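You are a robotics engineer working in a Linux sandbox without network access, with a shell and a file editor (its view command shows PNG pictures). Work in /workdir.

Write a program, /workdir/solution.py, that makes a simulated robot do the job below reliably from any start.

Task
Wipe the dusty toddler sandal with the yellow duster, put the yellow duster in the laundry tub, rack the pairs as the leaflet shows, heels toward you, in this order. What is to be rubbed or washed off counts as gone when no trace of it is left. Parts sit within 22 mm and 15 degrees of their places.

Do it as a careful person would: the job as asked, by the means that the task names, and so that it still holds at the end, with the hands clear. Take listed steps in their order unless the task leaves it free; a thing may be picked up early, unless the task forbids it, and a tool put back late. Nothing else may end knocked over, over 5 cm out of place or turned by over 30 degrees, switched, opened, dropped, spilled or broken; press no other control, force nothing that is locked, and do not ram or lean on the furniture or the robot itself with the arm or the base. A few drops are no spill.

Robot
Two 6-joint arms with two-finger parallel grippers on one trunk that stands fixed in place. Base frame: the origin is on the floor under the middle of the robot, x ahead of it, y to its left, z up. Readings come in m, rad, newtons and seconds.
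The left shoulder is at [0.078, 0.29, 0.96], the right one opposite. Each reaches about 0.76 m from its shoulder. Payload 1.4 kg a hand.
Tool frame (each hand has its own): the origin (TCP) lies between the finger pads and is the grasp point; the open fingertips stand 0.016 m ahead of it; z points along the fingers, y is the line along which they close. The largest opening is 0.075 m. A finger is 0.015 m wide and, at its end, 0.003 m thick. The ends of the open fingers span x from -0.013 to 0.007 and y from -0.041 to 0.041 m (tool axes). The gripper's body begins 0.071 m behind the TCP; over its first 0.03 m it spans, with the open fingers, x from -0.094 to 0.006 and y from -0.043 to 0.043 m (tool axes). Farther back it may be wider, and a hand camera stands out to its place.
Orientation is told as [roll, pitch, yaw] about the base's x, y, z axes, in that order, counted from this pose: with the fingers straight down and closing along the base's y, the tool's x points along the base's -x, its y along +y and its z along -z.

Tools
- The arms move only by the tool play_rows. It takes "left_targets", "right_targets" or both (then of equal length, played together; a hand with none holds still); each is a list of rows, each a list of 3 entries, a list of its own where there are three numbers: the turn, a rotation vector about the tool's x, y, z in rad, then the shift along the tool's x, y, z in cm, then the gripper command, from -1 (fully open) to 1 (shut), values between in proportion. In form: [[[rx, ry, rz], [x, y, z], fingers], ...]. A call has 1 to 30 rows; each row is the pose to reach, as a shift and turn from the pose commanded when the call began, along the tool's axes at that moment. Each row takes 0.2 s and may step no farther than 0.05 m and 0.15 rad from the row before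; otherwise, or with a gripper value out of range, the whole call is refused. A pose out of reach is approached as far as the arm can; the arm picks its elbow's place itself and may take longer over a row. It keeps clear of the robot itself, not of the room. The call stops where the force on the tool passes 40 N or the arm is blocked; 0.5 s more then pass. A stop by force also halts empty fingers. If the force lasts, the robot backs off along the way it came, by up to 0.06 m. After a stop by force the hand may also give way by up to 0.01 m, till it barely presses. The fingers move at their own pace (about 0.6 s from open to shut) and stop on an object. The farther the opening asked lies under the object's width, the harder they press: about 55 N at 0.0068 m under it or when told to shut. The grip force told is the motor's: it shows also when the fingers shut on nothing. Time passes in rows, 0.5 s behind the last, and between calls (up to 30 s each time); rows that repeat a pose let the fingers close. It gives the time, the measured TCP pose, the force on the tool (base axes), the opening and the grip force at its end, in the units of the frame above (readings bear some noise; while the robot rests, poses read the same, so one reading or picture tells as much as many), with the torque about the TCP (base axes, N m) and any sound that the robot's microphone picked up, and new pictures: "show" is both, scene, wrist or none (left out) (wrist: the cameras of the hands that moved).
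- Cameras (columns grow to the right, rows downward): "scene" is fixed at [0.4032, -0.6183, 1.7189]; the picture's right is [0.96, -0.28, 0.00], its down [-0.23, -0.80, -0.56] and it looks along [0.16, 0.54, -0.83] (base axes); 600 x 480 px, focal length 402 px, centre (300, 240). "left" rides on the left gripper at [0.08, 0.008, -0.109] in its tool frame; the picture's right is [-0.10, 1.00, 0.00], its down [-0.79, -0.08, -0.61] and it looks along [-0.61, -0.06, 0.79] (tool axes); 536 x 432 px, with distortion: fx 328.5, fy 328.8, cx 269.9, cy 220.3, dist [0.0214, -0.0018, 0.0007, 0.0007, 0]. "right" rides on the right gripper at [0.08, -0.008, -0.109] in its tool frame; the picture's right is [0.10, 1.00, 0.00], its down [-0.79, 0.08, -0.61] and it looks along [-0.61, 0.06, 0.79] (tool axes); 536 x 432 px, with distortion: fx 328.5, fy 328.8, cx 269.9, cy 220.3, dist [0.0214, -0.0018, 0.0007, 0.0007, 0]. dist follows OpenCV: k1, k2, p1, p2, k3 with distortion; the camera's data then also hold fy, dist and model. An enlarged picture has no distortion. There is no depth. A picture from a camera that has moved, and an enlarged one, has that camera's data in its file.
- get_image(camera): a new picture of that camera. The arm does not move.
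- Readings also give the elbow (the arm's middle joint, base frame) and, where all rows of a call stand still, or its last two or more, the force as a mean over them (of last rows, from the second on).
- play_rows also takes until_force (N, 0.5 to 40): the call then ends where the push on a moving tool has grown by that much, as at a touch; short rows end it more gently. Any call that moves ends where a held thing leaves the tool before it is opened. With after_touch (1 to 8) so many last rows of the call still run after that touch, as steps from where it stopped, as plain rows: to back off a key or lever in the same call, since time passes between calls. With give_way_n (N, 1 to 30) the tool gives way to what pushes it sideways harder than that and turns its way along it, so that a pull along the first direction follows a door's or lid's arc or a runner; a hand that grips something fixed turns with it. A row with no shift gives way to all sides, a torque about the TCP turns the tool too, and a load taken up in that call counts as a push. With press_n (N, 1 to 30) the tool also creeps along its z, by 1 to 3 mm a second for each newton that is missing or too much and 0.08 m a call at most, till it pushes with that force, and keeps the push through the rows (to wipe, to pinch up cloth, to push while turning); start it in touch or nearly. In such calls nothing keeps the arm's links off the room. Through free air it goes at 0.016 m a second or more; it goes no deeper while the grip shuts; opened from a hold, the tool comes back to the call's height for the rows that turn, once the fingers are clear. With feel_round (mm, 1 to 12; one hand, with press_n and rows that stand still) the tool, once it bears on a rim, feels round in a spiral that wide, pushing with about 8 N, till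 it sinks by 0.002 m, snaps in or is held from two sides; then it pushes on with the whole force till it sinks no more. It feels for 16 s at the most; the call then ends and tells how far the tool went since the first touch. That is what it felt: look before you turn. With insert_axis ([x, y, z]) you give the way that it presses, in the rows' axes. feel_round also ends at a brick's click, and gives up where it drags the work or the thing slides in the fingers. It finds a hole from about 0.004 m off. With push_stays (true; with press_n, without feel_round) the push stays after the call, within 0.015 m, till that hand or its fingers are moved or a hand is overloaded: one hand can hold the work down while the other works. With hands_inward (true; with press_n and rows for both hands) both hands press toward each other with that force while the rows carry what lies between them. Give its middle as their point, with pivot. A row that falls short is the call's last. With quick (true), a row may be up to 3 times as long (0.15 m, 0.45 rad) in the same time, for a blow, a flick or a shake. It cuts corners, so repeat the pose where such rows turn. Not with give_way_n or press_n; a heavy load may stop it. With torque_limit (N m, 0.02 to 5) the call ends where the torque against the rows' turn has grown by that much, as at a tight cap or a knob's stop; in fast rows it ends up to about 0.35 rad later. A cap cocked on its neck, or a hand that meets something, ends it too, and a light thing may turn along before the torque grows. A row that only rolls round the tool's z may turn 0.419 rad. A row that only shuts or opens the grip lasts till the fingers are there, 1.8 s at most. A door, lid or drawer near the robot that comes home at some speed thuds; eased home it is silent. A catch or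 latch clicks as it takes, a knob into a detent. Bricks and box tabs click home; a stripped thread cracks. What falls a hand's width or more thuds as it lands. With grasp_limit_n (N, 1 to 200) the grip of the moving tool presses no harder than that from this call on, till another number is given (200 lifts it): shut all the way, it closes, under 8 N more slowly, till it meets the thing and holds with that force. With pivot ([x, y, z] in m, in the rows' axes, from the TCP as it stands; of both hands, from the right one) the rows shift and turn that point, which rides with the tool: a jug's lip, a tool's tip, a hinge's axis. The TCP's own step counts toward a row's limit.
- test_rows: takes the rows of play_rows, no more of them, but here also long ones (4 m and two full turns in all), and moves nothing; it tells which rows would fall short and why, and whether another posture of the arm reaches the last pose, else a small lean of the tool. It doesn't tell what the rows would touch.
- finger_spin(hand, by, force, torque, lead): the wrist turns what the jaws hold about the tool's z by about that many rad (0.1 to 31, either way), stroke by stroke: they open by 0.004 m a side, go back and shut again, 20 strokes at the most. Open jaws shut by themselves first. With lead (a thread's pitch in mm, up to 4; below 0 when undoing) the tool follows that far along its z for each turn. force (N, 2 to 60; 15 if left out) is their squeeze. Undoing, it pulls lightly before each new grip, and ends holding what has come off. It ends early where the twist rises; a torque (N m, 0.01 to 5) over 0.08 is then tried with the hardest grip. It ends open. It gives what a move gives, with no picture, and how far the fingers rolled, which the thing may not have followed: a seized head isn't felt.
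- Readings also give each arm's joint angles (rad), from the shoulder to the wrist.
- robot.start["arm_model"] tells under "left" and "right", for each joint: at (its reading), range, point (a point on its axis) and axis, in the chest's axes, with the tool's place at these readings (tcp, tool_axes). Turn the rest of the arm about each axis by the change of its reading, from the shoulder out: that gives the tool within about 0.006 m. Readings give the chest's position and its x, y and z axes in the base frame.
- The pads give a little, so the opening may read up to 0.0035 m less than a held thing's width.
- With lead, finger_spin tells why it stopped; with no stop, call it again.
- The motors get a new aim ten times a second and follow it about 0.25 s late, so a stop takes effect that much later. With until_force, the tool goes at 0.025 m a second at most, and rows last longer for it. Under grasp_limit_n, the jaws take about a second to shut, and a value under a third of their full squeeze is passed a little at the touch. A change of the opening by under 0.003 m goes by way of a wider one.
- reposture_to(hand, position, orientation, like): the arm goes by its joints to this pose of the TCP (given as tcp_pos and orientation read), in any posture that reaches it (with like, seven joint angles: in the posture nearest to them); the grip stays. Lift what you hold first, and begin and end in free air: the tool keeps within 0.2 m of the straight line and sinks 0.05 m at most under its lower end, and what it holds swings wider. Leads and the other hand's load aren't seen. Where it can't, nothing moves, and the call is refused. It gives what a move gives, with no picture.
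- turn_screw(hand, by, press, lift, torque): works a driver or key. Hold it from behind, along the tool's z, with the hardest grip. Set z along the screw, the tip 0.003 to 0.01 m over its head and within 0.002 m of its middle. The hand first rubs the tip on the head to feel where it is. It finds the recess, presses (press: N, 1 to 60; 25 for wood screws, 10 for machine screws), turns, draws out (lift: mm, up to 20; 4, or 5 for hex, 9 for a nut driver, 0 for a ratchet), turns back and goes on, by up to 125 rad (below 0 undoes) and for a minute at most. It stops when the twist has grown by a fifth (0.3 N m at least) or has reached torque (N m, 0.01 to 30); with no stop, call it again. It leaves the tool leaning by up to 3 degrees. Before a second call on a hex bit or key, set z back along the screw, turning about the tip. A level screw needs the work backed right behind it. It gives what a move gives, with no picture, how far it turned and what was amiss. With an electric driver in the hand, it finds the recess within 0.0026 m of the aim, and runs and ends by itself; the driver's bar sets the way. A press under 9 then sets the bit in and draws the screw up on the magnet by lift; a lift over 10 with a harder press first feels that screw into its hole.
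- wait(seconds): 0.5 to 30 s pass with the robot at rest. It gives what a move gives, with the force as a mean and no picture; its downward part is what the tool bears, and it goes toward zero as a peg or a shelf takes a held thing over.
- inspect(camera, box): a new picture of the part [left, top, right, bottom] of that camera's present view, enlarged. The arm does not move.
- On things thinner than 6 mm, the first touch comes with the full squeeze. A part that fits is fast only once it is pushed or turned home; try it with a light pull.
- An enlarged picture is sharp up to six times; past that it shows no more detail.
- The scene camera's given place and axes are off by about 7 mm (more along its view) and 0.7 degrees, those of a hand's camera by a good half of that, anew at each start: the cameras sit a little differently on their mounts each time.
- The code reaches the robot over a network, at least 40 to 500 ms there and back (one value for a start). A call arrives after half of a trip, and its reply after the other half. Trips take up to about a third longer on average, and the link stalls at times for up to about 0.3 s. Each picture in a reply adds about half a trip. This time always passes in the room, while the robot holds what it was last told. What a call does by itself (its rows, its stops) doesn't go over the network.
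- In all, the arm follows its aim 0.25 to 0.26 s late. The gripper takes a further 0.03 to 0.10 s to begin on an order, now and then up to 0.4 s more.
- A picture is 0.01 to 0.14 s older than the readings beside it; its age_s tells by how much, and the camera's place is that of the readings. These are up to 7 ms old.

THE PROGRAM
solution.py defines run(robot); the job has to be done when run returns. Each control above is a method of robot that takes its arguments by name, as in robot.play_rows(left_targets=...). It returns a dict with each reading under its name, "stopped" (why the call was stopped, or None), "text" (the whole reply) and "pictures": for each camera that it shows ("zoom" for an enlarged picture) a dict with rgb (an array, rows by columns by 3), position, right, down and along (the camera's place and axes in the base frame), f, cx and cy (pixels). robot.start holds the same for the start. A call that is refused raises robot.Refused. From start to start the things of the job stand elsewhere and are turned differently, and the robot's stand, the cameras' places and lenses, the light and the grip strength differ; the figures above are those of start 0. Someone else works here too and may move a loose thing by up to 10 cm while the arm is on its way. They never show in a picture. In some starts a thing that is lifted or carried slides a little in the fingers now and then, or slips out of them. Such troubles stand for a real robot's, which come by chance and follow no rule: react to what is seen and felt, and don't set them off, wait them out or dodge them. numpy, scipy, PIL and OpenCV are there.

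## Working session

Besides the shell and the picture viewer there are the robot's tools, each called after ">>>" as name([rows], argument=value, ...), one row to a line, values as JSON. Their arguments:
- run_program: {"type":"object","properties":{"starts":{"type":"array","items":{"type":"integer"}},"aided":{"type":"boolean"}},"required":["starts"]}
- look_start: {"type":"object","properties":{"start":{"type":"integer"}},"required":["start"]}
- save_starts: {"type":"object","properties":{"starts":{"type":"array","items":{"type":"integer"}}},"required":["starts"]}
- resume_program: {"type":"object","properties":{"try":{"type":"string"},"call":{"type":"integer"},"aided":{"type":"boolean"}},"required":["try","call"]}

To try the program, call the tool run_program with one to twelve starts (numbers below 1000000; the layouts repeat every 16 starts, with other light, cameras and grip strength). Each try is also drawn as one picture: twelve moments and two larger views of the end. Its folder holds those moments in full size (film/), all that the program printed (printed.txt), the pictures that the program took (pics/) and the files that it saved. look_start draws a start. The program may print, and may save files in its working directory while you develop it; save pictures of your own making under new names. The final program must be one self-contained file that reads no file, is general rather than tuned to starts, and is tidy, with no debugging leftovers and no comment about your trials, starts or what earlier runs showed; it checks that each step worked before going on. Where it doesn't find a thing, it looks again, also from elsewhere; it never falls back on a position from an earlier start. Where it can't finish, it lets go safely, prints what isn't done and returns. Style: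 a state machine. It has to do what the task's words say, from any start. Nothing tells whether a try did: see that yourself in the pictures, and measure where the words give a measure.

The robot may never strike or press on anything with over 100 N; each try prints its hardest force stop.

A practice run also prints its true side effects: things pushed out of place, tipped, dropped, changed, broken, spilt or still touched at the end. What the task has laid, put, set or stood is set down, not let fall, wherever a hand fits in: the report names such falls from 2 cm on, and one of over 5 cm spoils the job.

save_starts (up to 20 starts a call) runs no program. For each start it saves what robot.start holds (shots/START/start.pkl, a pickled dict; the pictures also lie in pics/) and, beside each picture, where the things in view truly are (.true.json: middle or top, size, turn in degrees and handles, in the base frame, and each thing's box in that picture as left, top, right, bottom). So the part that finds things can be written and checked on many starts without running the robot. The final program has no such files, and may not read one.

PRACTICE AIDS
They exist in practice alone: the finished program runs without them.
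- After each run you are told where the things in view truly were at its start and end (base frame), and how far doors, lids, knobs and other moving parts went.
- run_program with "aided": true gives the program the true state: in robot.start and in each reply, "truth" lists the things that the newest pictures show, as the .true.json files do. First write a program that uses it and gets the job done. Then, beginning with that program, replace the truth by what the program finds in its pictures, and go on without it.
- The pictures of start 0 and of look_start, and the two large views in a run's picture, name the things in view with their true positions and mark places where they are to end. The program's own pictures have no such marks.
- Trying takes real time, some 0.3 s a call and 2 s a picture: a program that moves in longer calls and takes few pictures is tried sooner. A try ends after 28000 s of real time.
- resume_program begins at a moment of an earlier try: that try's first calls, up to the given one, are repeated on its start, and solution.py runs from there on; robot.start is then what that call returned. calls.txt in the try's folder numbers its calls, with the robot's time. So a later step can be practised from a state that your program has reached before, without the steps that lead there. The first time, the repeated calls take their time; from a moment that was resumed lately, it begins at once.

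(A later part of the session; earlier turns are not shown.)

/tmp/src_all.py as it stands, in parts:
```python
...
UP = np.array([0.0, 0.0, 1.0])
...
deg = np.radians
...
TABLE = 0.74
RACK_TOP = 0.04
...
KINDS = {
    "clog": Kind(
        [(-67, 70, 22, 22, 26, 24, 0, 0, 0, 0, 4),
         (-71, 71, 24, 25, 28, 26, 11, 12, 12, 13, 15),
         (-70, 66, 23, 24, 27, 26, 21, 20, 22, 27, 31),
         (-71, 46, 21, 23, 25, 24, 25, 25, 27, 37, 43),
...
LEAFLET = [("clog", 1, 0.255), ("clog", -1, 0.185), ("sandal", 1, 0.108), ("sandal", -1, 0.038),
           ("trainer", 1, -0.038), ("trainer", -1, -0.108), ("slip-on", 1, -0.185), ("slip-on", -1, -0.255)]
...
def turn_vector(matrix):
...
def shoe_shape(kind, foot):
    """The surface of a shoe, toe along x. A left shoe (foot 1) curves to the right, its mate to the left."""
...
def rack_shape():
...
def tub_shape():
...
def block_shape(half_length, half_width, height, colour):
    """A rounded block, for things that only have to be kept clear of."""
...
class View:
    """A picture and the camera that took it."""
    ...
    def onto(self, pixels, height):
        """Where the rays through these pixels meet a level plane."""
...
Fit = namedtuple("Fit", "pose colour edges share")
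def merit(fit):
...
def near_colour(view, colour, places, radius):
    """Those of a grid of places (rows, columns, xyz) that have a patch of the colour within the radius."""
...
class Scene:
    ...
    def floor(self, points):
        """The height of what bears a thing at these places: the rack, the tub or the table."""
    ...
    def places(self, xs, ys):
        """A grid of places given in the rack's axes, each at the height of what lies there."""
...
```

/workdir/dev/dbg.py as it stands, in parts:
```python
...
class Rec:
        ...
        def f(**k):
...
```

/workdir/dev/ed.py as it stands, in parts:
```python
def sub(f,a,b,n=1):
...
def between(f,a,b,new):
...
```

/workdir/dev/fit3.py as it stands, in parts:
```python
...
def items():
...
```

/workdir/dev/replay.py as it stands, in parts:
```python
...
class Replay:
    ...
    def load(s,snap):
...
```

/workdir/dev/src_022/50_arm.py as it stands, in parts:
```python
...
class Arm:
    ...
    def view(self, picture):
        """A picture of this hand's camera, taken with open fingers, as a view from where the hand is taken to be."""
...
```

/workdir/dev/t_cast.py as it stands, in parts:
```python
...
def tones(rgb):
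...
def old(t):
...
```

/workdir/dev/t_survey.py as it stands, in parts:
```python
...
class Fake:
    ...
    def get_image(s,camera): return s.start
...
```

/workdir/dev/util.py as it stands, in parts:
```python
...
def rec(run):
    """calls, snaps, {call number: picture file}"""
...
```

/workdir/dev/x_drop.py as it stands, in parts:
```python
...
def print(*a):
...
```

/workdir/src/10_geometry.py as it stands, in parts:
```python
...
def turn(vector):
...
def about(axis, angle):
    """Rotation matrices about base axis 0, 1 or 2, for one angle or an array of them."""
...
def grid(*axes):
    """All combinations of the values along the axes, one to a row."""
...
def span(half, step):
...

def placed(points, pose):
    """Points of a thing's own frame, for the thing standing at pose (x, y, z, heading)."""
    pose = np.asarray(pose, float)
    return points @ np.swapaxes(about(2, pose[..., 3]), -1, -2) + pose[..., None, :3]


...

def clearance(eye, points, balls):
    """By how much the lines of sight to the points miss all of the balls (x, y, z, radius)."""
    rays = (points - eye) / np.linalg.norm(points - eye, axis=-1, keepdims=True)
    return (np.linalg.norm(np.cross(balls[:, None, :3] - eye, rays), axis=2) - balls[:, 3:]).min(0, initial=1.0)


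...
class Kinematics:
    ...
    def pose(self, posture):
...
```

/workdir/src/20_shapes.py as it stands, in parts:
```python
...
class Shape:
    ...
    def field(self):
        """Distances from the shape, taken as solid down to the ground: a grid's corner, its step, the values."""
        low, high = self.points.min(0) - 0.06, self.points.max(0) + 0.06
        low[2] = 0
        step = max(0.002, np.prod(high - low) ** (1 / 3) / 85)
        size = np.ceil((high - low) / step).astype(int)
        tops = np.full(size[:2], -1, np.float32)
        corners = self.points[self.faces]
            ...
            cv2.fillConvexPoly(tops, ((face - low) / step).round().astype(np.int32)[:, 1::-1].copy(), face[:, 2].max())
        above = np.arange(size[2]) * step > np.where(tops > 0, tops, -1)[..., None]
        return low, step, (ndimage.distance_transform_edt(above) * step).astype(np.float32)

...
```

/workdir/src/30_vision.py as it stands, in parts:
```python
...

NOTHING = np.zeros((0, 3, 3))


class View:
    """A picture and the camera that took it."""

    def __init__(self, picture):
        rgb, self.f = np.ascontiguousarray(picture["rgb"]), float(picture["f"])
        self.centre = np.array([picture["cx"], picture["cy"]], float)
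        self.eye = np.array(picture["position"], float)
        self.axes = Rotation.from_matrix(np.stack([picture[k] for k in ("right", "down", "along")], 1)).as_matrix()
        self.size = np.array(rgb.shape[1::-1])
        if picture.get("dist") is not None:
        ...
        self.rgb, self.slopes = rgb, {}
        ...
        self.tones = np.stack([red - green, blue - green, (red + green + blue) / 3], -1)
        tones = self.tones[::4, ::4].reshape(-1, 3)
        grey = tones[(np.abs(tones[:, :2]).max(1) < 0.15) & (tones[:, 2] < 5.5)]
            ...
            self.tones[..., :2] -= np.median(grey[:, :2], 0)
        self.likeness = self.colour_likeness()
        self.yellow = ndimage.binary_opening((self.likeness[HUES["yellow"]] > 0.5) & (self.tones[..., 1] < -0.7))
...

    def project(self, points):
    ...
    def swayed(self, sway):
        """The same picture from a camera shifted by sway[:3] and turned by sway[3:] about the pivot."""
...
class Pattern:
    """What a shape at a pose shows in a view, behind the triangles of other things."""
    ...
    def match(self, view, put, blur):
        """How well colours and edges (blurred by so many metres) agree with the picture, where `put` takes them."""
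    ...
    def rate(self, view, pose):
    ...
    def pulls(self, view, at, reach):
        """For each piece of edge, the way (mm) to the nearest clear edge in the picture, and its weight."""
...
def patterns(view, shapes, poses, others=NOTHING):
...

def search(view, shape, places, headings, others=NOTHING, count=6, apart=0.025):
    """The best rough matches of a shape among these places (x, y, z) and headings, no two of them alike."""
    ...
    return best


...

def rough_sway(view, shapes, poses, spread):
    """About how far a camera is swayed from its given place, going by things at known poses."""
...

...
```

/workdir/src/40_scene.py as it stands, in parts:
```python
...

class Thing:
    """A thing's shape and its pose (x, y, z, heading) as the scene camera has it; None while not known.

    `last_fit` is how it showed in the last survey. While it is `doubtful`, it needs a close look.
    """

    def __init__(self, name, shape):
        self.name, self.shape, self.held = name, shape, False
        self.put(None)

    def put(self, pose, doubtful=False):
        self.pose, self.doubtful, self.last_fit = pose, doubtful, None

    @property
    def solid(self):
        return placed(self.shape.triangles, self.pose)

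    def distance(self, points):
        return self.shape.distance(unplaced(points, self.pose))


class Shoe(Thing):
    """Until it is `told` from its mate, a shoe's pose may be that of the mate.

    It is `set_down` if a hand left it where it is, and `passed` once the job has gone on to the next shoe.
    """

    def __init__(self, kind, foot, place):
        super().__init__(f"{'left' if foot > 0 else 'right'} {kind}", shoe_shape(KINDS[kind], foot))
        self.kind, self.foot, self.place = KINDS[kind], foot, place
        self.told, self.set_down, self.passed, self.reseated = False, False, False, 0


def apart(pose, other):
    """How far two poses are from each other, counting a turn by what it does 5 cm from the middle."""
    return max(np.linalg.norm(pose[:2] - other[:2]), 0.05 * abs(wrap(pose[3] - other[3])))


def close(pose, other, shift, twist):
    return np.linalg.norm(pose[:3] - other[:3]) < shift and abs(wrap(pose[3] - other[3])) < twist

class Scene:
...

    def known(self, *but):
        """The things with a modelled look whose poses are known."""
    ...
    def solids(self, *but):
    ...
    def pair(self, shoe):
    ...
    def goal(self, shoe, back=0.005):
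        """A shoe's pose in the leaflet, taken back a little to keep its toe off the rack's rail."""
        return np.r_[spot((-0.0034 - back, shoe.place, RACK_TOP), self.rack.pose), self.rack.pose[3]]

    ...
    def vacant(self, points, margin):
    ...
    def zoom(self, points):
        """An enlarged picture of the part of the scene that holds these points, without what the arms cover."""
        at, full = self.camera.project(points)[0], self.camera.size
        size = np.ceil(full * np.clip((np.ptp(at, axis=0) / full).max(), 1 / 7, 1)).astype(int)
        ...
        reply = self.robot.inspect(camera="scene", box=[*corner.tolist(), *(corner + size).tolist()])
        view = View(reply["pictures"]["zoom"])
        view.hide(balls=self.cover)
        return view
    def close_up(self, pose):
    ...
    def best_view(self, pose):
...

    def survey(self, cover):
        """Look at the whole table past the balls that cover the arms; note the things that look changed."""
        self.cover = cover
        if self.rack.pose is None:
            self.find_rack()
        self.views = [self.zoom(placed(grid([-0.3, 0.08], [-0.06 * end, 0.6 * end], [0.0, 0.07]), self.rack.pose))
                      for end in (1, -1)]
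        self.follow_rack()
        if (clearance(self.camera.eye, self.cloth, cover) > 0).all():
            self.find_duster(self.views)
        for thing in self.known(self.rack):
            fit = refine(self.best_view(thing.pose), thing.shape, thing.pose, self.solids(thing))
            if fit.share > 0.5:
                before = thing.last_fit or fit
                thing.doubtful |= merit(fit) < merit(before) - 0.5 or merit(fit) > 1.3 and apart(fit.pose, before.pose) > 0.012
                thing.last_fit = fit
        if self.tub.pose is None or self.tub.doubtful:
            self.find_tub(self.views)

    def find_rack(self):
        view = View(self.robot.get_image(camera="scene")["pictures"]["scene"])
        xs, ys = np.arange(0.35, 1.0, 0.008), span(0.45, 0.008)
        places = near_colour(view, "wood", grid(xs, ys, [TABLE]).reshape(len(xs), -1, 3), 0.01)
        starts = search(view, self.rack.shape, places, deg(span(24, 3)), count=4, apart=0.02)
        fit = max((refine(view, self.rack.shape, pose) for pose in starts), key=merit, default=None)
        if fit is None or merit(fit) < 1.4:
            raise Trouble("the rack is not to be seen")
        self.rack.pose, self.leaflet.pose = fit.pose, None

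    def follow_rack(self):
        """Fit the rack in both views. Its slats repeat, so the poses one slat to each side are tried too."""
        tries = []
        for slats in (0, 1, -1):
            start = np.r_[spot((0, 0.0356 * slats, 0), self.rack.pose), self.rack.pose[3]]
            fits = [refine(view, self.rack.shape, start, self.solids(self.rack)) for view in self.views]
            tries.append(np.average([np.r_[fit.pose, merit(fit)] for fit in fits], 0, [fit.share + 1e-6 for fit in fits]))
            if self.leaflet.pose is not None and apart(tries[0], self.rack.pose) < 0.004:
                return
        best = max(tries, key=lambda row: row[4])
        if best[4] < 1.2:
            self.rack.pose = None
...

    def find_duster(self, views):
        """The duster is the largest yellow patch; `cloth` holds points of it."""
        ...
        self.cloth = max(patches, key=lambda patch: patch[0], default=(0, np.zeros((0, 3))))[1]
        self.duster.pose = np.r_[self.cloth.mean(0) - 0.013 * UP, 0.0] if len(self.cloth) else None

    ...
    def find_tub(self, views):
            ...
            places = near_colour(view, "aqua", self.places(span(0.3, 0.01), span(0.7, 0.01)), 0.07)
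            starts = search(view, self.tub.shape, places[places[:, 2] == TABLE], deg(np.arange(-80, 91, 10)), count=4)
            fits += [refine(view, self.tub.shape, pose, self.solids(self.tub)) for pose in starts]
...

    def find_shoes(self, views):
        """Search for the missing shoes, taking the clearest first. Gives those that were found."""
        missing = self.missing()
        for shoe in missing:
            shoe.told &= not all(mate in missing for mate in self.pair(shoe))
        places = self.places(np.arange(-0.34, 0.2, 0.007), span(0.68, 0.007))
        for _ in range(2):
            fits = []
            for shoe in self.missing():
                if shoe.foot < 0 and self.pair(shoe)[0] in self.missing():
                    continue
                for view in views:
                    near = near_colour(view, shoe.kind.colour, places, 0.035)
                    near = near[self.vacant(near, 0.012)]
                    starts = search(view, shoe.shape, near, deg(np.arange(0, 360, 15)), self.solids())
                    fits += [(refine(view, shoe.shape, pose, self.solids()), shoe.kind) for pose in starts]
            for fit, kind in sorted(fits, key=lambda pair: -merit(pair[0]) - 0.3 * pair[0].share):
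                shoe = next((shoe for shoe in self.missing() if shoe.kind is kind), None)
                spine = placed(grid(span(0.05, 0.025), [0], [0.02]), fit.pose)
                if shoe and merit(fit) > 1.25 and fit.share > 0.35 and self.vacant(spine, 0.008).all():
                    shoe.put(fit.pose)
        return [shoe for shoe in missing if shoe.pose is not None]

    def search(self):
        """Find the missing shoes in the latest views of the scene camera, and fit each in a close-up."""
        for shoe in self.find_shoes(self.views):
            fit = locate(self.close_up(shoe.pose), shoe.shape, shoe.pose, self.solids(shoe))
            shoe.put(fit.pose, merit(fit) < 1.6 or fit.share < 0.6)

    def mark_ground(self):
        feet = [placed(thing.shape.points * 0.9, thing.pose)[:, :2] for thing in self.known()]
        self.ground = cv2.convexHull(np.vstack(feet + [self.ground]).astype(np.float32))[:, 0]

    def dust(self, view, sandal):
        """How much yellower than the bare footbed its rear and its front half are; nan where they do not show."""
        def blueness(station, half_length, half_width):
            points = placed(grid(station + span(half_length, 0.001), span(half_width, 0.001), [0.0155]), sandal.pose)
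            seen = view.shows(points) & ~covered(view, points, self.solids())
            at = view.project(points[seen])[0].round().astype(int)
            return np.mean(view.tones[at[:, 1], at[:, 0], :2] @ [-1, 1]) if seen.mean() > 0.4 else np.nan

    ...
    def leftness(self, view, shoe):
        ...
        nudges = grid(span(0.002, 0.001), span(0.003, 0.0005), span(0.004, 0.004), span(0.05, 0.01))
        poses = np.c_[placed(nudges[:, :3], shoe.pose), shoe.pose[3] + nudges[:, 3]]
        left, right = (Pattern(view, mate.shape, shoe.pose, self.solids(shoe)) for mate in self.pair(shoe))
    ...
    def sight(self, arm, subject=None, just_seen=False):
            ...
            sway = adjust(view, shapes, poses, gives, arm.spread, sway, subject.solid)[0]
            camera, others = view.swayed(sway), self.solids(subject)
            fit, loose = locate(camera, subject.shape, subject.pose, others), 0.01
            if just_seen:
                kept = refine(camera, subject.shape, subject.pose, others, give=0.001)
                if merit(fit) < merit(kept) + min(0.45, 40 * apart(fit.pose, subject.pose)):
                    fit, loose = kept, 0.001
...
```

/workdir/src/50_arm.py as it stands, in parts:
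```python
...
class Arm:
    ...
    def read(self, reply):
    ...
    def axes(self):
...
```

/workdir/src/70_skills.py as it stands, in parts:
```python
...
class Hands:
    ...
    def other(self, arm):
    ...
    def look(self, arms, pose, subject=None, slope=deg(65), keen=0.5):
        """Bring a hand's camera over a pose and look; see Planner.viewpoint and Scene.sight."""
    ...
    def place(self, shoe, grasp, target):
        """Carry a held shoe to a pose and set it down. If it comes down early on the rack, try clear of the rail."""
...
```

```bash
cd /workdir && cat > dev/t_cast2.py <<'E'
from t_cast import *
import os
if not os.path.exists('/tmp/hists.pkl'):
    D={}
    for run in sorted(glob.glob('/workdir/runs/02[256]_*')):
        for cam in ('left','right','zoom'):
            F=sorted(glob.glob(f'{run}/pics/*_{cam}.png'))[1:][:60:3]
            if len(F)>3: D[run[-11:],cam]=[(f,tones(np.array(Image.open(f).convert('RGB')))[::2].astype(np.float16)) for f in F]
    pickle.dump(D,open('/tmp/hists.pkl','wb'))
D=pickle.load(open('/tmp/hists.pkl','rb'))
def est(t,sd):
    t=t.astype(np.float32); t=t[(t[:,2]<5.5)&(t[:,2]>3.8)]
    ax=np.arange(-.3,.301,.01)
    H=ndimage.gaussian_filter(np.histogram2d(t[:,0],t[:,1],[ax,ax])[0],2.5)
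    c=ax[:-1]+.005; H=H*np.exp(-(c[:,None]**2+c**2)/2/sd**2)
    i,j=np.unravel_index(H.argmax(),H.shape); return np.array([c[i],c[j]])
for sd in (.1,.15,.25):
    bad=0;n=0;M=[];dev=[]
    for k,L in D.items():
        E=np.array([est(t,sd) for f,t in L]); m=np.median(E,0); M.append(m); d=np.abs(E-m).max(1); n+=len(d); bad+=(d>.05).sum(); dev+=list(E-m)
        if sd==.15 and ((d>.05).any() or np.abs(m).max()>.08): print(k,m.round(2),[(f[-14:],e.round(2).tolist()) for (f,t),e,x in zip(L,E,d) if x>.05][:3],(d>.05).sum())
    print(sd,'bad',bad,'of',n,'cast sd',np.std(M,0).round(3),'dev',np.std(dev,0).round(3))
bad=0;dev=[]
for k,L in D.items():
    E=np.array([old(t.astype(np.float32)) for f,t in L]); dev+=list(E-np.median(E,0))
print('old dev',np.std(dev,0).round(3))
E
cd dev && python3 t_cast2.py
```

```text
0.1 bad 14 of 1199 cast sd [0.031 0.028] dev [0.009 0.012]
('022_start17', 'right') [ 0.05 -0.02] [('/388_right.png', [0.03, 0.03]), ('/401_right.png', [0.03, 0.03]), ('/455_right.png', [0.03, 0.03])] 3
('022_start18', 'left') [ 0.01 -0.04] [('s/259_left.png', [-0.01, 0.03]), ('s/371_left.png', [-0.01, 0.03])] 2
('022_start19', 'left') [0.02 0.01] [('s/396_left.png', [-0.0, 0.06]), ('s/488_left.png', [-0.0, 0.06])] 2
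('022_start22', 'left') [-0.12  0.09] [] 0
('022_start30', 'left') [0.01 0.02] [('s/332_left.png', [-0.01, 0.07]), ('s/370_left.png', [-0.01, 0.07])] 2
('022_start30', 'right') [ 0.01 -0.02] [('/521_right.png', [-0.02, 0.06])] 1
('026_start34', 'zoom') [0.02 0.04] [('s/007_zoom.png', [0.04, -0.01]), ('s/011_zoom.png', [0.04, -0.02]), ('s/070_zoom.png', [0.04, -0.01])] 7
('026_start40', 'right') [ 0.17 -0.1 ] [('/698_right.png', [0.16, -0.05]), ('/705_right.png', [0.16, -0.04])] 2
('026_start45', 'left') [-0.01  0.01] [('s/385_left.png', [-0.04, 0.06])] 1
('026_start45', 'zoom') [-0.01  0.03] [('s/299_zoom.png', [-0.0, -0.02])] 1
0.15 bad 21 of 1199 cast sd [0.032 0.03 ] dev [0.009 0.012]
0.25 bad 27 of 1199 cast sd [0.033 0.031] dev [0.009 0.013]
old dev [0.01 0.01]
```

```bash
cd /workdir
cp -r src dev/src_026; cat > dev/t_slips.py <<'E'
import sys; sys.path.insert(0,'/workdir/dev')
from util import *
for run in sorted(glob.glob('/workdir/runs/0[12][0-9]_*')):
    try: calls,snaps=pickle.load(open(run+'/rec.pkl','rb'))
    except Exception: continue
    if '026_' in run: continue
    for i,(n,name,k,r) in enumerate(calls):
        if r.get('stopped') and 'held thing' in r['stopped']:
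            j=i-1
            side=None
            for s in ('left','right'):
                if calls[j][3].get(s+'_gripper_force',0)>5: side=s
            if not side: print(run[-11:],n,'?'); continue
            while calls[j][3].get(side+'_gripper_force',99)>5: j-=1
            g=calls[j+1][3]; p=np.array(r[side+'_tcp_pos']); p0=np.array(g[side+'_tcp_pos'])
            T=[]
            for c in calls[i:i+25]:
                T+=[(t['name'].split()[-1],t['tilt']) for t in c[3].get('truth') or [] if t.get('tilt',0)>3 and 'toddler' in t['name']]
            print(run[-11:],n,'dt %.1f'%(r['time_s']-g['time_s']),'moved',((p-p0)*1000).round(),'at',(p*1000).round(),'w0 %.3f'%g[side+'_gripper_width'],sorted(set(T))[:2])
E
python3 dev/t_slips.py; grep -h 'sight#' runs/025_*/log.txt | awk '{print $NF}' | sed 's/.*://; s,/.*,,' | sort -n | uniq -c | tr '\n' ' '
```

```text
/018_start3 31 dt 2.3 moved [-2.  1. 82.] at [478. 231. 842.] w0 0.047 []
/020_start5 279 dt 2.3 moved [-5. -0. 75.] at [ 483. -275.  846.] w0 0.043 []
022_start19 161 dt 5.0 moved [196.  71.  84.] at [678. 300. 845.] w0 0.048 [('clog', 21), ('clog', 23)]
022_start19 279 dt 16.2 moved [-12.  55. 126.] at [ 476. -172.  905.] w0 0.044 []
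022_start28 293 ?
022_start28 390 dt 2.6 moved [-4. -3. 71.] at [488. -92. 849.] w0 0.043 []
022_start29 188 dt 2.1 moved [-4.  4. 71.] at [442.  81. 836.] w0 0.044 []
022_start30 172 dt 2.9 moved [ -4.  -2. 100.] at [497. 468. 875.] w0 0.047 [('clog', 4), ('clog', 5)]
022_start30 236 dt 3.3 moved [-2.  4. 82.] at [ 436. -185.  859.] w0 0.044 [('sandal', 4), ('sandal', 5)]
022_start30 337 ?
024_start30 73 dt 2.3 moved [  1.  -0. 101.] at [510. 466. 878.] w0 0.047 []
025_start23 154 dt 5.1 moved [186.  97.  73.] at [680. 299. 846.] w0 0.048 []
025_start28 280 dt 2.4 moved [ 2.  1. 70.] at [ 492. -224.  849.] w0 0.044 []
025_start29 355 dt 2.6 moved [  1.   0. 101.] at [ 492. -441.  869.] w0 0.043 []
025_start32 130 dt 4.7 moved [193.  82.  72.] at [672. 301. 838.] w0 0.047 []
      1 -0.3       1 -0.1       2 0.0       1 1.3       2 1.5       2 1.6      11 1.7      17 1.8      44 1.9      56 2.0      65 2.1      69 2.2      69 2.3      64 2.4      92 2.5      77 2.6      12 2.7 
```

```bash
cd /workdir && cat dev/ed.py && cat > /tmp/e1.py <<'E'
exec(open('/workdir/dev/ed.py').read())
between('10_geometry.py','def placed(points, pose):','def clearance(','''def level(position, heading):
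    """The pose (x, y, z, heading, pitch, roll) of a thing that stands upright."""
    return np.r_[position, heading, 0.0, 0.0]


def askew(pose):
    return bool(pose[4:].any())


def axes_of(pose):
    return about(2, pose[..., 3]) @ about(1, pose[..., 4]) @ about(0, pose[..., 5])


def placed(points, pose):
    """Points of a thing's own frame, for the thing at one pose or at each of an array of them."""
    return points @ np.swapaxes(axes_of(pose), -1, -2) + pose[..., None, :3]


def spot(point, pose):
    return placed(np.array([point], float), pose)[..., 0, :]


def unplaced(points, pose):
    return (points - pose[:3]) @ axes_of(pose)


''')
sub('20_shapes.py','''taken as solid down to the ground: a grid's corner, its step, the values."""
        low, high = self.points.min(0) - 0.06, self.points.max(0) + 0.06
        low[2] = 0
''','''taken as solid down to its base: a grid's corner, its step, the values."""
        low, high = self.points.min(0) - 0.06, self.points.max(0) + 0.06
''')
sub('20_shapes.py','''        above = np.arange(size[2]) * step > np.where(tops > 0, tops, -1)[..., None]
        return low, step, (ndimage.distance_transform_edt(above) * step).astype(np.float32)''','''        heights = low[2] + np.arange(size[2]) * step
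        outside = (heights > np.where(tops > 0, tops, -1)[..., None]) | (heights < -step / 2)
        return low, step, (ndimage.distance_transform_edt(outside) * step).astype(np.float32)''')
sub('30_vision.py','''NOTHING = np.zeros((0, 3, 3))

''','''NOTHING = np.zeros((0, 3, 3))


def colour_cast(tones):
    """The tint that grey things have in a picture: the middle of the commonest of its weak colours."""
    tints = tones[(tones[:, 2] > 3.5) & (tones[:, 2] < 5.5), :2]
    casts = grid(span(0.2, 0.02), span(0.2, 0.02))
    votes = np.exp(-((tints[::10, None] - casts) ** 2).sum(2) / 0.002 - (casts ** 2).sum(1) / 0.03).sum(0)
    greys = tints[np.abs(tints - casts[votes.argmax()]).max(1) < 0.13]
    return np.median(greys, 0) if len(greys) > 200 else 0.0

''')
between('30_vision.py','''        tones = self.tones[::4, ::4].reshape(-1, 3)''','''        self.likeness = ''','''        self.tones[..., :2] -= colour_cast(self.tones[::4, ::4].reshape(-1, 3))
''')
between('30_vision.py','def search(view','def rough_sway','''def upright(headings):
    """The turns (heading, pitch, roll) of a thing that stands level with these headings, given in degrees."""
    return deg(grid(headings, [0], [0]))


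def search(view, shape, places, turns, others=NOTHING, count=6, apart=0.025):
    """The best rough matches of a shape that rests on one of the places in one of the turns, no two of them alike."""
    found = [np.zeros((0, 7))]
    tiles = np.floor(places[:, :2] / 0.09)
    for angles in turns:
        lift = -placed(shape.points, np.r_[0, 0, 0, angles])[:, 2].min() * UP
        for tile in np.unique(tiles, axis=0):
            part = places[(tiles == tile).all(1)] + lift
            middle = np.r_[part.mean(0), angles]
            pattern = Pattern(view, shape, middle, others)
            if pattern.usable:
                colour, edges = pattern.match(view, lambda points: placed(points, middle) + (part - middle[:3])[:, None], 0.0035)
                found.append(np.c_[part, np.tile(angles, (len(part), 1)), colour + 2 * edges])
    found, best = np.vstack(found), []
    while len(best) < count and len(found):
        best.append(found[found[:, 6].argmax(), :6])
        found = found[(np.linalg.norm(found[:, :3] - best[-1][:3], axis=1) > apart)
                      | (np.cos(found[:, 3:6] - best[-1][3:]).min(1) < 0.7)]
    return best


def adjust(view, shapes, poses, gives, spread, sway=np.zeros(6), others=NOTHING, reaches=(7, 5, 4, 3, 2, 1.5)):
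    """Pull the edges of shapes onto those of the picture, looking so many mm far in turn.

    Each shape's outline may shift by about its entry in `gives`; a level one stays level and at its height.
    The camera may sway with the covariance `spread`. Gives the sway, the covariance that is left to it, and the fits.
    """
    spreads = [np.diag(np.repeat([give, give / shape.radius], 3)) ** 2 for shape, give in zip(shapes, gives)]
    normal = stiffness = np.linalg.inv(block_diag(spread, *spreads))
    state = np.r_[sway, np.zeros(6 * len(shapes))]
    for number, reach in enumerate((*reaches, None)):
        camera, now = view.swayed(state[:6]), np.reshape(poses, (-1, 6)) + state[6:].reshape(-1, 6)
        if number % 3 == 0 or reach is None:
            seen = patterns(camera, shapes, now, others)
        if reach is None:
            return state[:6], np.linalg.inv(normal)[:6, :6], [pattern.rate(camera, pose) for pattern, pose in zip(seen, now)]
        normal, pull = stiffness.copy(), -stiffness @ state
        cameras = [view.swayed(state[:6] + 1e-4 * unit) for unit in np.eye(6)]
        for i, pattern in enumerate(seen):
            if pattern.usable:
                free = np.arange(6) if askew(poses[i]) else np.array([0, 1, 3])
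                points = placed(pattern.points, now[i])
                at = camera.project(points)[0]
                moved = [other.project(points)[0] for other in cameras]
                moved += list(camera.project(placed(pattern.points, now[i] + 1e-4 * np.eye(6)[free]))[0])
                slopes = ((np.array(moved) - at) * pattern.normals).sum(2) * 1e7 / pattern.scale
                ways, weights = pattern.pulls(camera, at, reach)
                index = np.r_[0:6, 6 + 6 * i + free]
                normal[np.ix_(index, index)] += (slopes * weights) @ slopes.T
                pull[index] += (slopes * weights) @ ways
        state += np.linalg.solve(normal, pull)


def refine(view, shape, pose, others=NOTHING, give=0.03):
    """The fit of one shape near a pose, in the picture of a camera whose place is taken as given."""
    return adjust(view, [shape], [pose], [give], 1e-12 * np.eye(6), others=others)[2][0]


''')
E
python3 /tmp/e1.py; cat dev/data.py | head -30
```

```text
def sub(f,a,b,n=1):
    f='/workdir/src/'+f; s=open(f).read(); assert s.count(a)>=1,(f,a); assert n!=1 or s.count(a)==1,(f,a,s.count(a)); open(f,'w').write(s.replace(a,b))
def between(f,a,b,new):
    f='/workdir/src/'+f; s=open(f).read(); i=s.index(a); j=s.index(b,i+1) if b else len(s); open(f,'w').write(s[:i]+new+s[j:])
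import pickle,glob,numpy as np
def load():
    D={}
    for f in glob.glob('/workdir/runs/01[345]_start*/e6.pkl'):
        s=int(f.split('start')[1].split('/')[0]); D[s]=pickle.load(open(f,'rb'))
    return dict(sorted(D.items()))
def kind(t):
    for k in ('clog','sandal','trainer','slip-on'):
        if k in t['name']: return k
def tpose(t):
    return np.array([t['centre'][0],t['centre'][1],t['centre'][2]-t['size'][2]/2,np.radians(t['yaw']+90)])
```

```bash
cd /workdir && cat > /tmp/e2.py <<'E'
exec(open('/workdir/dev/ed.py').read())
between('40_scene.py','class Thing:','    def known(','''class Thing:
    """A thing's shape and its pose as the scene camera has it; None while that is not known.

    `last_fit` is how it showed in the last survey. While it is `doubtful`, it needs a close look.
    """

    def __init__(self, name, shape):
        self.name, self.shape, self.held = name, shape, False
        self.put(None)

    def put(self, pose, doubtful=False):
        self.pose, self.doubtful, self.last_fit = pose, doubtful, None

    @property
    def solid(self):
        return placed(self.shape.triangles, self.pose)

    def distance(self, points):
        return self.shape.distance(unplaced(points, self.pose))


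class Shoe(Thing):
    """Until it is `told` from its mate by its `curves`, a shoe's pose may be that of the mate.

    It is `set_down` if a hand left it where it is, and `passed` once the job has gone on to the next shoe.
    `misses` counts the close looks in a row that did not find it.
    """

    def __init__(self, kind, foot, place):
        super().__init__(f"{'left' if foot > 0 else 'right'} {kind}", shoe_shape(KINDS[kind], foot))
        self.kind, self.foot, self.place = KINDS[kind], foot, place
        self.told, self.curves, self.dust = False, [], 0.0
        self.set_down, self.passed, self.reseated, self.misses = False, False, 0, 0


def apart(pose, other):
    """How far two poses are from each other, counting a turn by what it does 5 cm from the middle."""
    return max(np.linalg.norm(pose[:2] - other[:2]), 0.05 * twist_between(pose, other))


def twist_between(pose, other):
    return np.linalg.norm(turn_vector(axes_of(pose) @ axes_of(other).T))


def close(pose, other, shift, twist):
    return np.linalg.norm(pose[:3] - other[:3]) < shift and twist_between(pose, other) < twist


# How far the scene camera may be swayed from its given place.
SCENE_SPREAD = np.diag([0.006] * 3 + [0.008] * 3) ** 2

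# The turns in which to look for a shoe: standing, and propped up at one end or side, on its side or upside down.
STANDING = upright(np.arange(0, 360, 15))
FALLEN = np.vstack([deg(grid(np.arange(0, 360, 15), [pitch], [roll])) for pitch, roll in
                    ((-20, 0), (20, 0), (0, -30), (0, 30), (0, -85), (0, 85), (0, 180))])


class Scene:
    """Finds the things of the job in pictures, and keeps track of them."""

    def __init__(self, robot):
        self.robot = robot
        self.camera, self.sway = View(robot.start["pictures"]["scene"]), np.zeros(6)
        self.rack, self.tub = Thing("rack", rack_shape()), Thing("tub", tub_shape())
        self.leaflet = Thing("leaflet", block_shape(0.1, 0.36, 0.26, "white"))
        self.duster = Thing("duster", block_shape(0.06, 0.06, 0.03, "yellow"))
        self.shoes = [Shoe(*step) for step in LEAFLET]
        self.sandal = None
        self.cloth = np.zeros((0, 3))
        self.ground = np.zeros((0, 2))
        self.cover = np.zeros((0, 4))
        self.views = []

''')
sub('40_scene.py','return np.r_[spot((-0.0034 - back, shoe.place, RACK_TOP), self.rack.pose), self.rack.pose[3]]','return level(spot((-0.0034 - back, shoe.place, RACK_TOP), self.rack.pose), self.rack.pose[3])')
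sub('40_scene.py','''        at, full = self.camera.project(points)[0], self.camera.size''','''        at, full = self.camera.swayed(self.sway).project(points)[0], self.camera.size''')
sub('40_scene.py','''        view = View(reply["pictures"]["zoom"])
''','''        view = View(reply["pictures"]["zoom"]).swayed(self.sway)
''')
between('40_scene.py','    def survey(self, cover):','    def find_duster(','''    def survey(self, cover):
        """Look at the whole table past the balls that cover the arms; note the things that look changed."""
        self.cover = cover
        if self.rack.pose is None or self.rack.doubtful:
            self.survey_rack()
        if self.rack.pose is None:
            return
        self.views = [self.zoom(placed(grid([-0.3, 0.08], [-0.06 * end, 0.6 * end], [0.0, 0.07]), self.rack.pose))
                      for end in (1, -1)]
        if (clearance(self.camera.eye, self.cloth, cover) > 0).all():
            self.find_duster(self.views)
        for thing in self.known():
            fit = refine(self.best_view(thing.pose), thing.shape, thing.pose, self.solids(thing))
            if fit.share > (0.25 if thing is self.rack else 0.5):
                before = thing.last_fit or fit
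                thing.doubtful |= merit(fit) < merit(before) - 0.5 or merit(fit) > 1.3 and apart(fit.pose, before.pose) > 0.012
                thing.last_fit = fit
        if self.tub.pose is None or self.tub.doubtful:
            self.find_tub(self.views)

    def match_rack(self, view):
        """The sway of a camera and the fit of the rack that agree best. Its slats repeat, so each pitch is tried anew."""
        shape, others, tries = self.rack.shape, self.solids(self.rack), [(np.zeros(6), Fit(None, 0.0, 0.0, 0.0))]
        xs, ys = np.arange(0.4, 0.95, 0.012), span(0.36, 0.012)
        places = near_colour(view, "wood", grid(xs, ys, [TABLE]).reshape(len(xs), -1, 3), 0.1)
        for rough in search(view, shape, places, upright(span(20, 4)), others, 1):
            for pitch in span(0.024, 0.006):
                sway = np.r_[0, 0, 0, pitch * view.axes[:, 0]]
                camera = view.swayed(sway)
                middle = camera.onto(view.project(rough[:3] + RACK_TOP * UP)[0], TABLE + RACK_TOP)
                places = grid(middle[0] + span(0.012, 0.004), middle[1] + span(0.06, 0.003), [TABLE])
                for pose in search(camera, shape, places, rough[3:] + upright(span(3, 1.5)), others, 2, 0.02):
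                    found, _, fits = adjust(view, [shape], [pose], [0.03], SCENE_SPREAD, sway, others)
                    tries.append((found, fits[0]))
        return max(tries, key=lambda pair: merit(pair[1]))

    def survey_rack(self):
        """Find the rack with the scene camera, and correct that camera's place by it. A known rack has to have moved."""
        rack, self.rack.doubtful = self.rack, False
        rough = self.match_rack(View(self.robot.get_image(camera="scene")["pictures"]["scene"]).swayed(self.sway))[1]
        if rough.pose is not None:
            view = self.zoom(placed(grid([-0.12, 0.12], [-0.37, 0.37], [0.0, 0.06]), rough.pose))
            sway, fit = self.match_rack(view)
            unmoved = 0.0 if rack.pose is None else merit(refine(view, rack.shape, rack.pose, self.solids(rack), 0.003))
            if merit(fit) > max(1.0, unmoved + 0.25):
                self.sway = self.sway + sway
                self.put_rack(fit.pose)

    def find_rack(self, view):
        fit = self.match_rack(view)[1]
        if merit(fit) > 1.5 and fit.share > 0.4:
            self.put_rack(fit.pose)

    def put_rack(self, pose):
        self.rack.put(pose)
        self.leaflet.put(level(spot((0.225, 0, 0), pose), pose[3]))

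''')
sub('40_scene.py','np.r_[self.cloth.mean(0) - 0.013 * UP, 0.0] if','level(self.cloth.mean(0) - 0.013 * UP, 0.0) if')
sub('40_scene.py','deg(np.arange(-80, 91, 10)), count=4)','upright(np.arange(-80, 91, 10)), count=4)')
between('40_scene.py','    def find_shoes(','    def mark_ground(','''    def find_shoes(self, views):
        """Search for the missing shoes, taking the clearest first. Gives those that were found.

        Only a shoe that has been seen from nearby before is also looked for as a fallen one.
        """
        missing = self.missing()
        for shoe in missing:
            if all(mate in missing for mate in self.pair(shoe)):
                shoe.told, shoe.curves = False, []
        places = self.places(np.arange(-0.34, 0.2, 0.007), span(0.68, 0.007))
        for turns in (STANDING, STANDING, FALLEN):
            fits = []
            for shoe in self.missing():
                if shoe.foot < 0 and self.pair(shoe)[0] in self.missing() or turns is FALLEN and not shoe.curves:
                    continue
                for view in views:
                    near = near_colour(view, shoe.kind.colour, places, 0.035)
                    starts = search(view, shoe.shape, near[self.vacant(near, 0.012)], turns, self.solids())
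                    fits += [(refine(view, shoe.shape, pose, self.solids()), shoe.kind) for pose in starts]
            for fit, kind in sorted(fits, key=lambda pair: -merit(pair[0]) - 0.3 * pair[0].share):
                shoe = next((shoe for shoe in self.missing() if shoe.kind is kind), None)
                spine = placed(grid(span(0.05, 0.025), [0], [0.02]), fit.pose)
                if shoe and merit(fit) > 1.25 and fit.share > 0.35 and self.vacant(spine, 0.008).all():
                    shoe.put(fit.pose, doubtful=True)
        return [shoe for shoe in missing if shoe.pose is not None]

    def search(self):
        """Find the missing shoes in the latest views of the scene camera, and fit each in a close-up."""
        for shoe in self.find_shoes(self.views):
            if not askew(shoe.pose):
                shoe.pose = self.standing_fit(self.close_up(shoe.pose), shoe).pose

    def standing_fit(self, view, shoe):
        """The best fit of a shoe that stands level within a few centimetres of its pose, however it is turned."""
        places, others = shoe.pose[:3] + grid(span(0.03, 0.005), span(0.03, 0.005), [0]), self.solids(shoe)
        places[:, 2] = self.floor(places)
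        starts = [level(places[len(places) // 2], shoe.pose[3])]
        starts += search(view, shoe.shape, places, STANDING + [shoe.pose[3], 0, 0], others, 4, 0.012)
        return max((refine(view, shoe.shape, start, others) for start in starts), key=merit)

    def fallen_fit(self, view, shoe):
        """The best fit of a shoe that may lie in any way near its pose."""
        places = grid(shoe.pose[0] + span(0.049, 0.007), shoe.pose[1] + span(0.049, 0.007), [TABLE, TABLE + RACK_TOP])
        places, others = places[places[:, 2] < self.floor(places) + 0.01], self.solids(shoe)
        starts = [shoe.pose + [0, 0, 0, 0, 0.001, 0]] + search(view, shoe.shape, places, FALLEN, others, 8, 0.012)
        fits = [refine(view, shoe.shape, start, others) for start in starts]
        return max((refine(view, shoe.shape, fit.pose, others) for fit in fits), key=merit)

    def locate(self, view, shoe):
        """The fit of a shoe near its pose in a close view: standing, unless it clearly does not."""
        standing = self.standing_fit(view, shoe)
        if merit(standing) > 2.1 and not askew(shoe.pose):
            return standing
        fallen = self.fallen_fit(view, shoe)
        return fallen if merit(fallen) > merit(standing) + 0.2 and not close(fallen.pose, standing.pose, 0.012, deg(8)) else standing

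''')
sub('40_scene.py','''        poses = np.c_[placed(nudges[:, :3], shoe.pose), shoe.pose[3] + nudges[:, 3]]''','''        poses = np.c_[placed(nudges[:, :3], shoe.pose), shoe.pose[3:] + nudges[:, 3:] * [1, 0, 0]]''')
sub('40_scene.py','''            camera, others = view.swayed(sway), self.solids(subject)
            fit, loose = locate(camera, subject.shape, subject.pose, others), 0.01
            if just_seen:
                kept = refine(camera, subject.shape, subject.pose, others, give=0.001)
''','''            camera = view.swayed(sway)
            fit, loose = (self.standing_fit if just_seen else self.locate)(camera, subject), 0.01
            if just_seen:
                kept = refine(camera, subject.shape, subject.pose, self.solids(subject), give=0.001)
''')
E
python3 /tmp/e2.py
cat > dev/t_fallen_data.py <<'E'
import sys; sys.path.insert(0,'/workdir/dev')
from util import *
for run in sorted(glob.glob('/workdir/runs/026_*'))+['/workdir/runs/022_start19','/workdir/runs/022_start30','/workdir/runs/022_start31']:
    calls,snaps,P=rec(run); C={c[0]:c for c in calls}; seen={}
    for sn in snaps:
        if isinstance(sn['tag'],str): continue
        n=sn['n']+1; name=sn['tag'][2]
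        if n not in P or not name: continue
        p=sn['poses'][name]
        T=[t for t in C[n][3].get('truth') or [] if name.split()[1] in t['name'] and 'centre' in t and np.linalg.norm(np.array(t['centre'][:2])-p[:2])<.06 and t.get('tilt',0)>3]
        for t in T: seen.setdefault((name,t['tilt'],tuple(np.round(t['centre'],2))),[]).append(n)
    for k,v in seen.items(): print(run[-11:],k[0],k[1],np.array(k[2]),v[:4],len(v))
print(T or C[n][3]['truth'][:2])
E
python3 dev/t_fallen_data.py
```

```text
026_start27 left sandal 18 [ 0.47 -0.01  0.78] [118, 122, 124] 3
026_start34 left clog 17 [0.57 0.22 0.78] [57, 59] 2
026_start34 left sandal 16 [0.56 0.11 0.78] [137, 141, 143] 3
026_start34 right sandal 17 [ 0.57 -0.07  0.78] [180, 184, 186] 3
026_start35 right slip-on 94 [ 0.52 -0.01  0.76] [141, 162, 183, 204] 76
026_start37 left clog 23 [0.59 0.23 0.79] [58] 1
026_start38 left sandal 30 [0.61 0.12 0.79] [145, 149, 151] 3
026_start38 right sandal 9 [ 0.63 -0.02  0.8 ] [214, 222, 230, 238] 87
026_start39 left clog 33 [0.61 0.23 0.8 ] [56, 58, 64, 68] 4
026_start40 right clog 165 [0.67 0.39 0.76] [365, 367] 2
026_start40 right clog 164 [0.53 0.25 0.76] [384, 388, 390] 3
026_start40 right clog 165 [0.72 0.23 0.8 ] [408, 653] 2
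026_start41 left clog 24 [0.6  0.26 0.79] [70] 1
026_start41 right trainer 15 [0.5  0.17 0.79] [95, 126, 128] 3
026_start41 right trainer 4 [ 0.62 -0.04  0.81] [158] 1
026_start41 left trainer 31 [ 0.68 -0.08  0.84] [325, 338] 2
026_start45 left sandal 17 [0.52 0.08 0.78] [120, 122] 2
026_start46 right clog 81 [0.65 0.36 0.77] [95] 1
022_start19 left clog 23 [0.59 0.24 0.79] [168, 172, 175] 3
022_start31 left trainer 8 [0.72 0.01 0.82] [277, 402] 2
022_start31 right trainer 8 [0.72 0.01 0.82] [400] 1
[{'name': 'yellow duster', 'centre': [0.739, -0.376, 0.759], 'corners': [[0.694, -0.327, 0.748], [0.703, -0.413, 0.756], [0.763, -0.426, 0.75], [0.789, -0.356, 0.756]], 'top_z': 0.795}, {'name': 'dusty toddler sandal', 'centre': [0.719, 0.153, 0.803], 'size': [0.056, 0.144, 0.046], 'yaw': -89.0, 'tilt': 0, 'foot_top_z': [0.78, 0.826]}]
```

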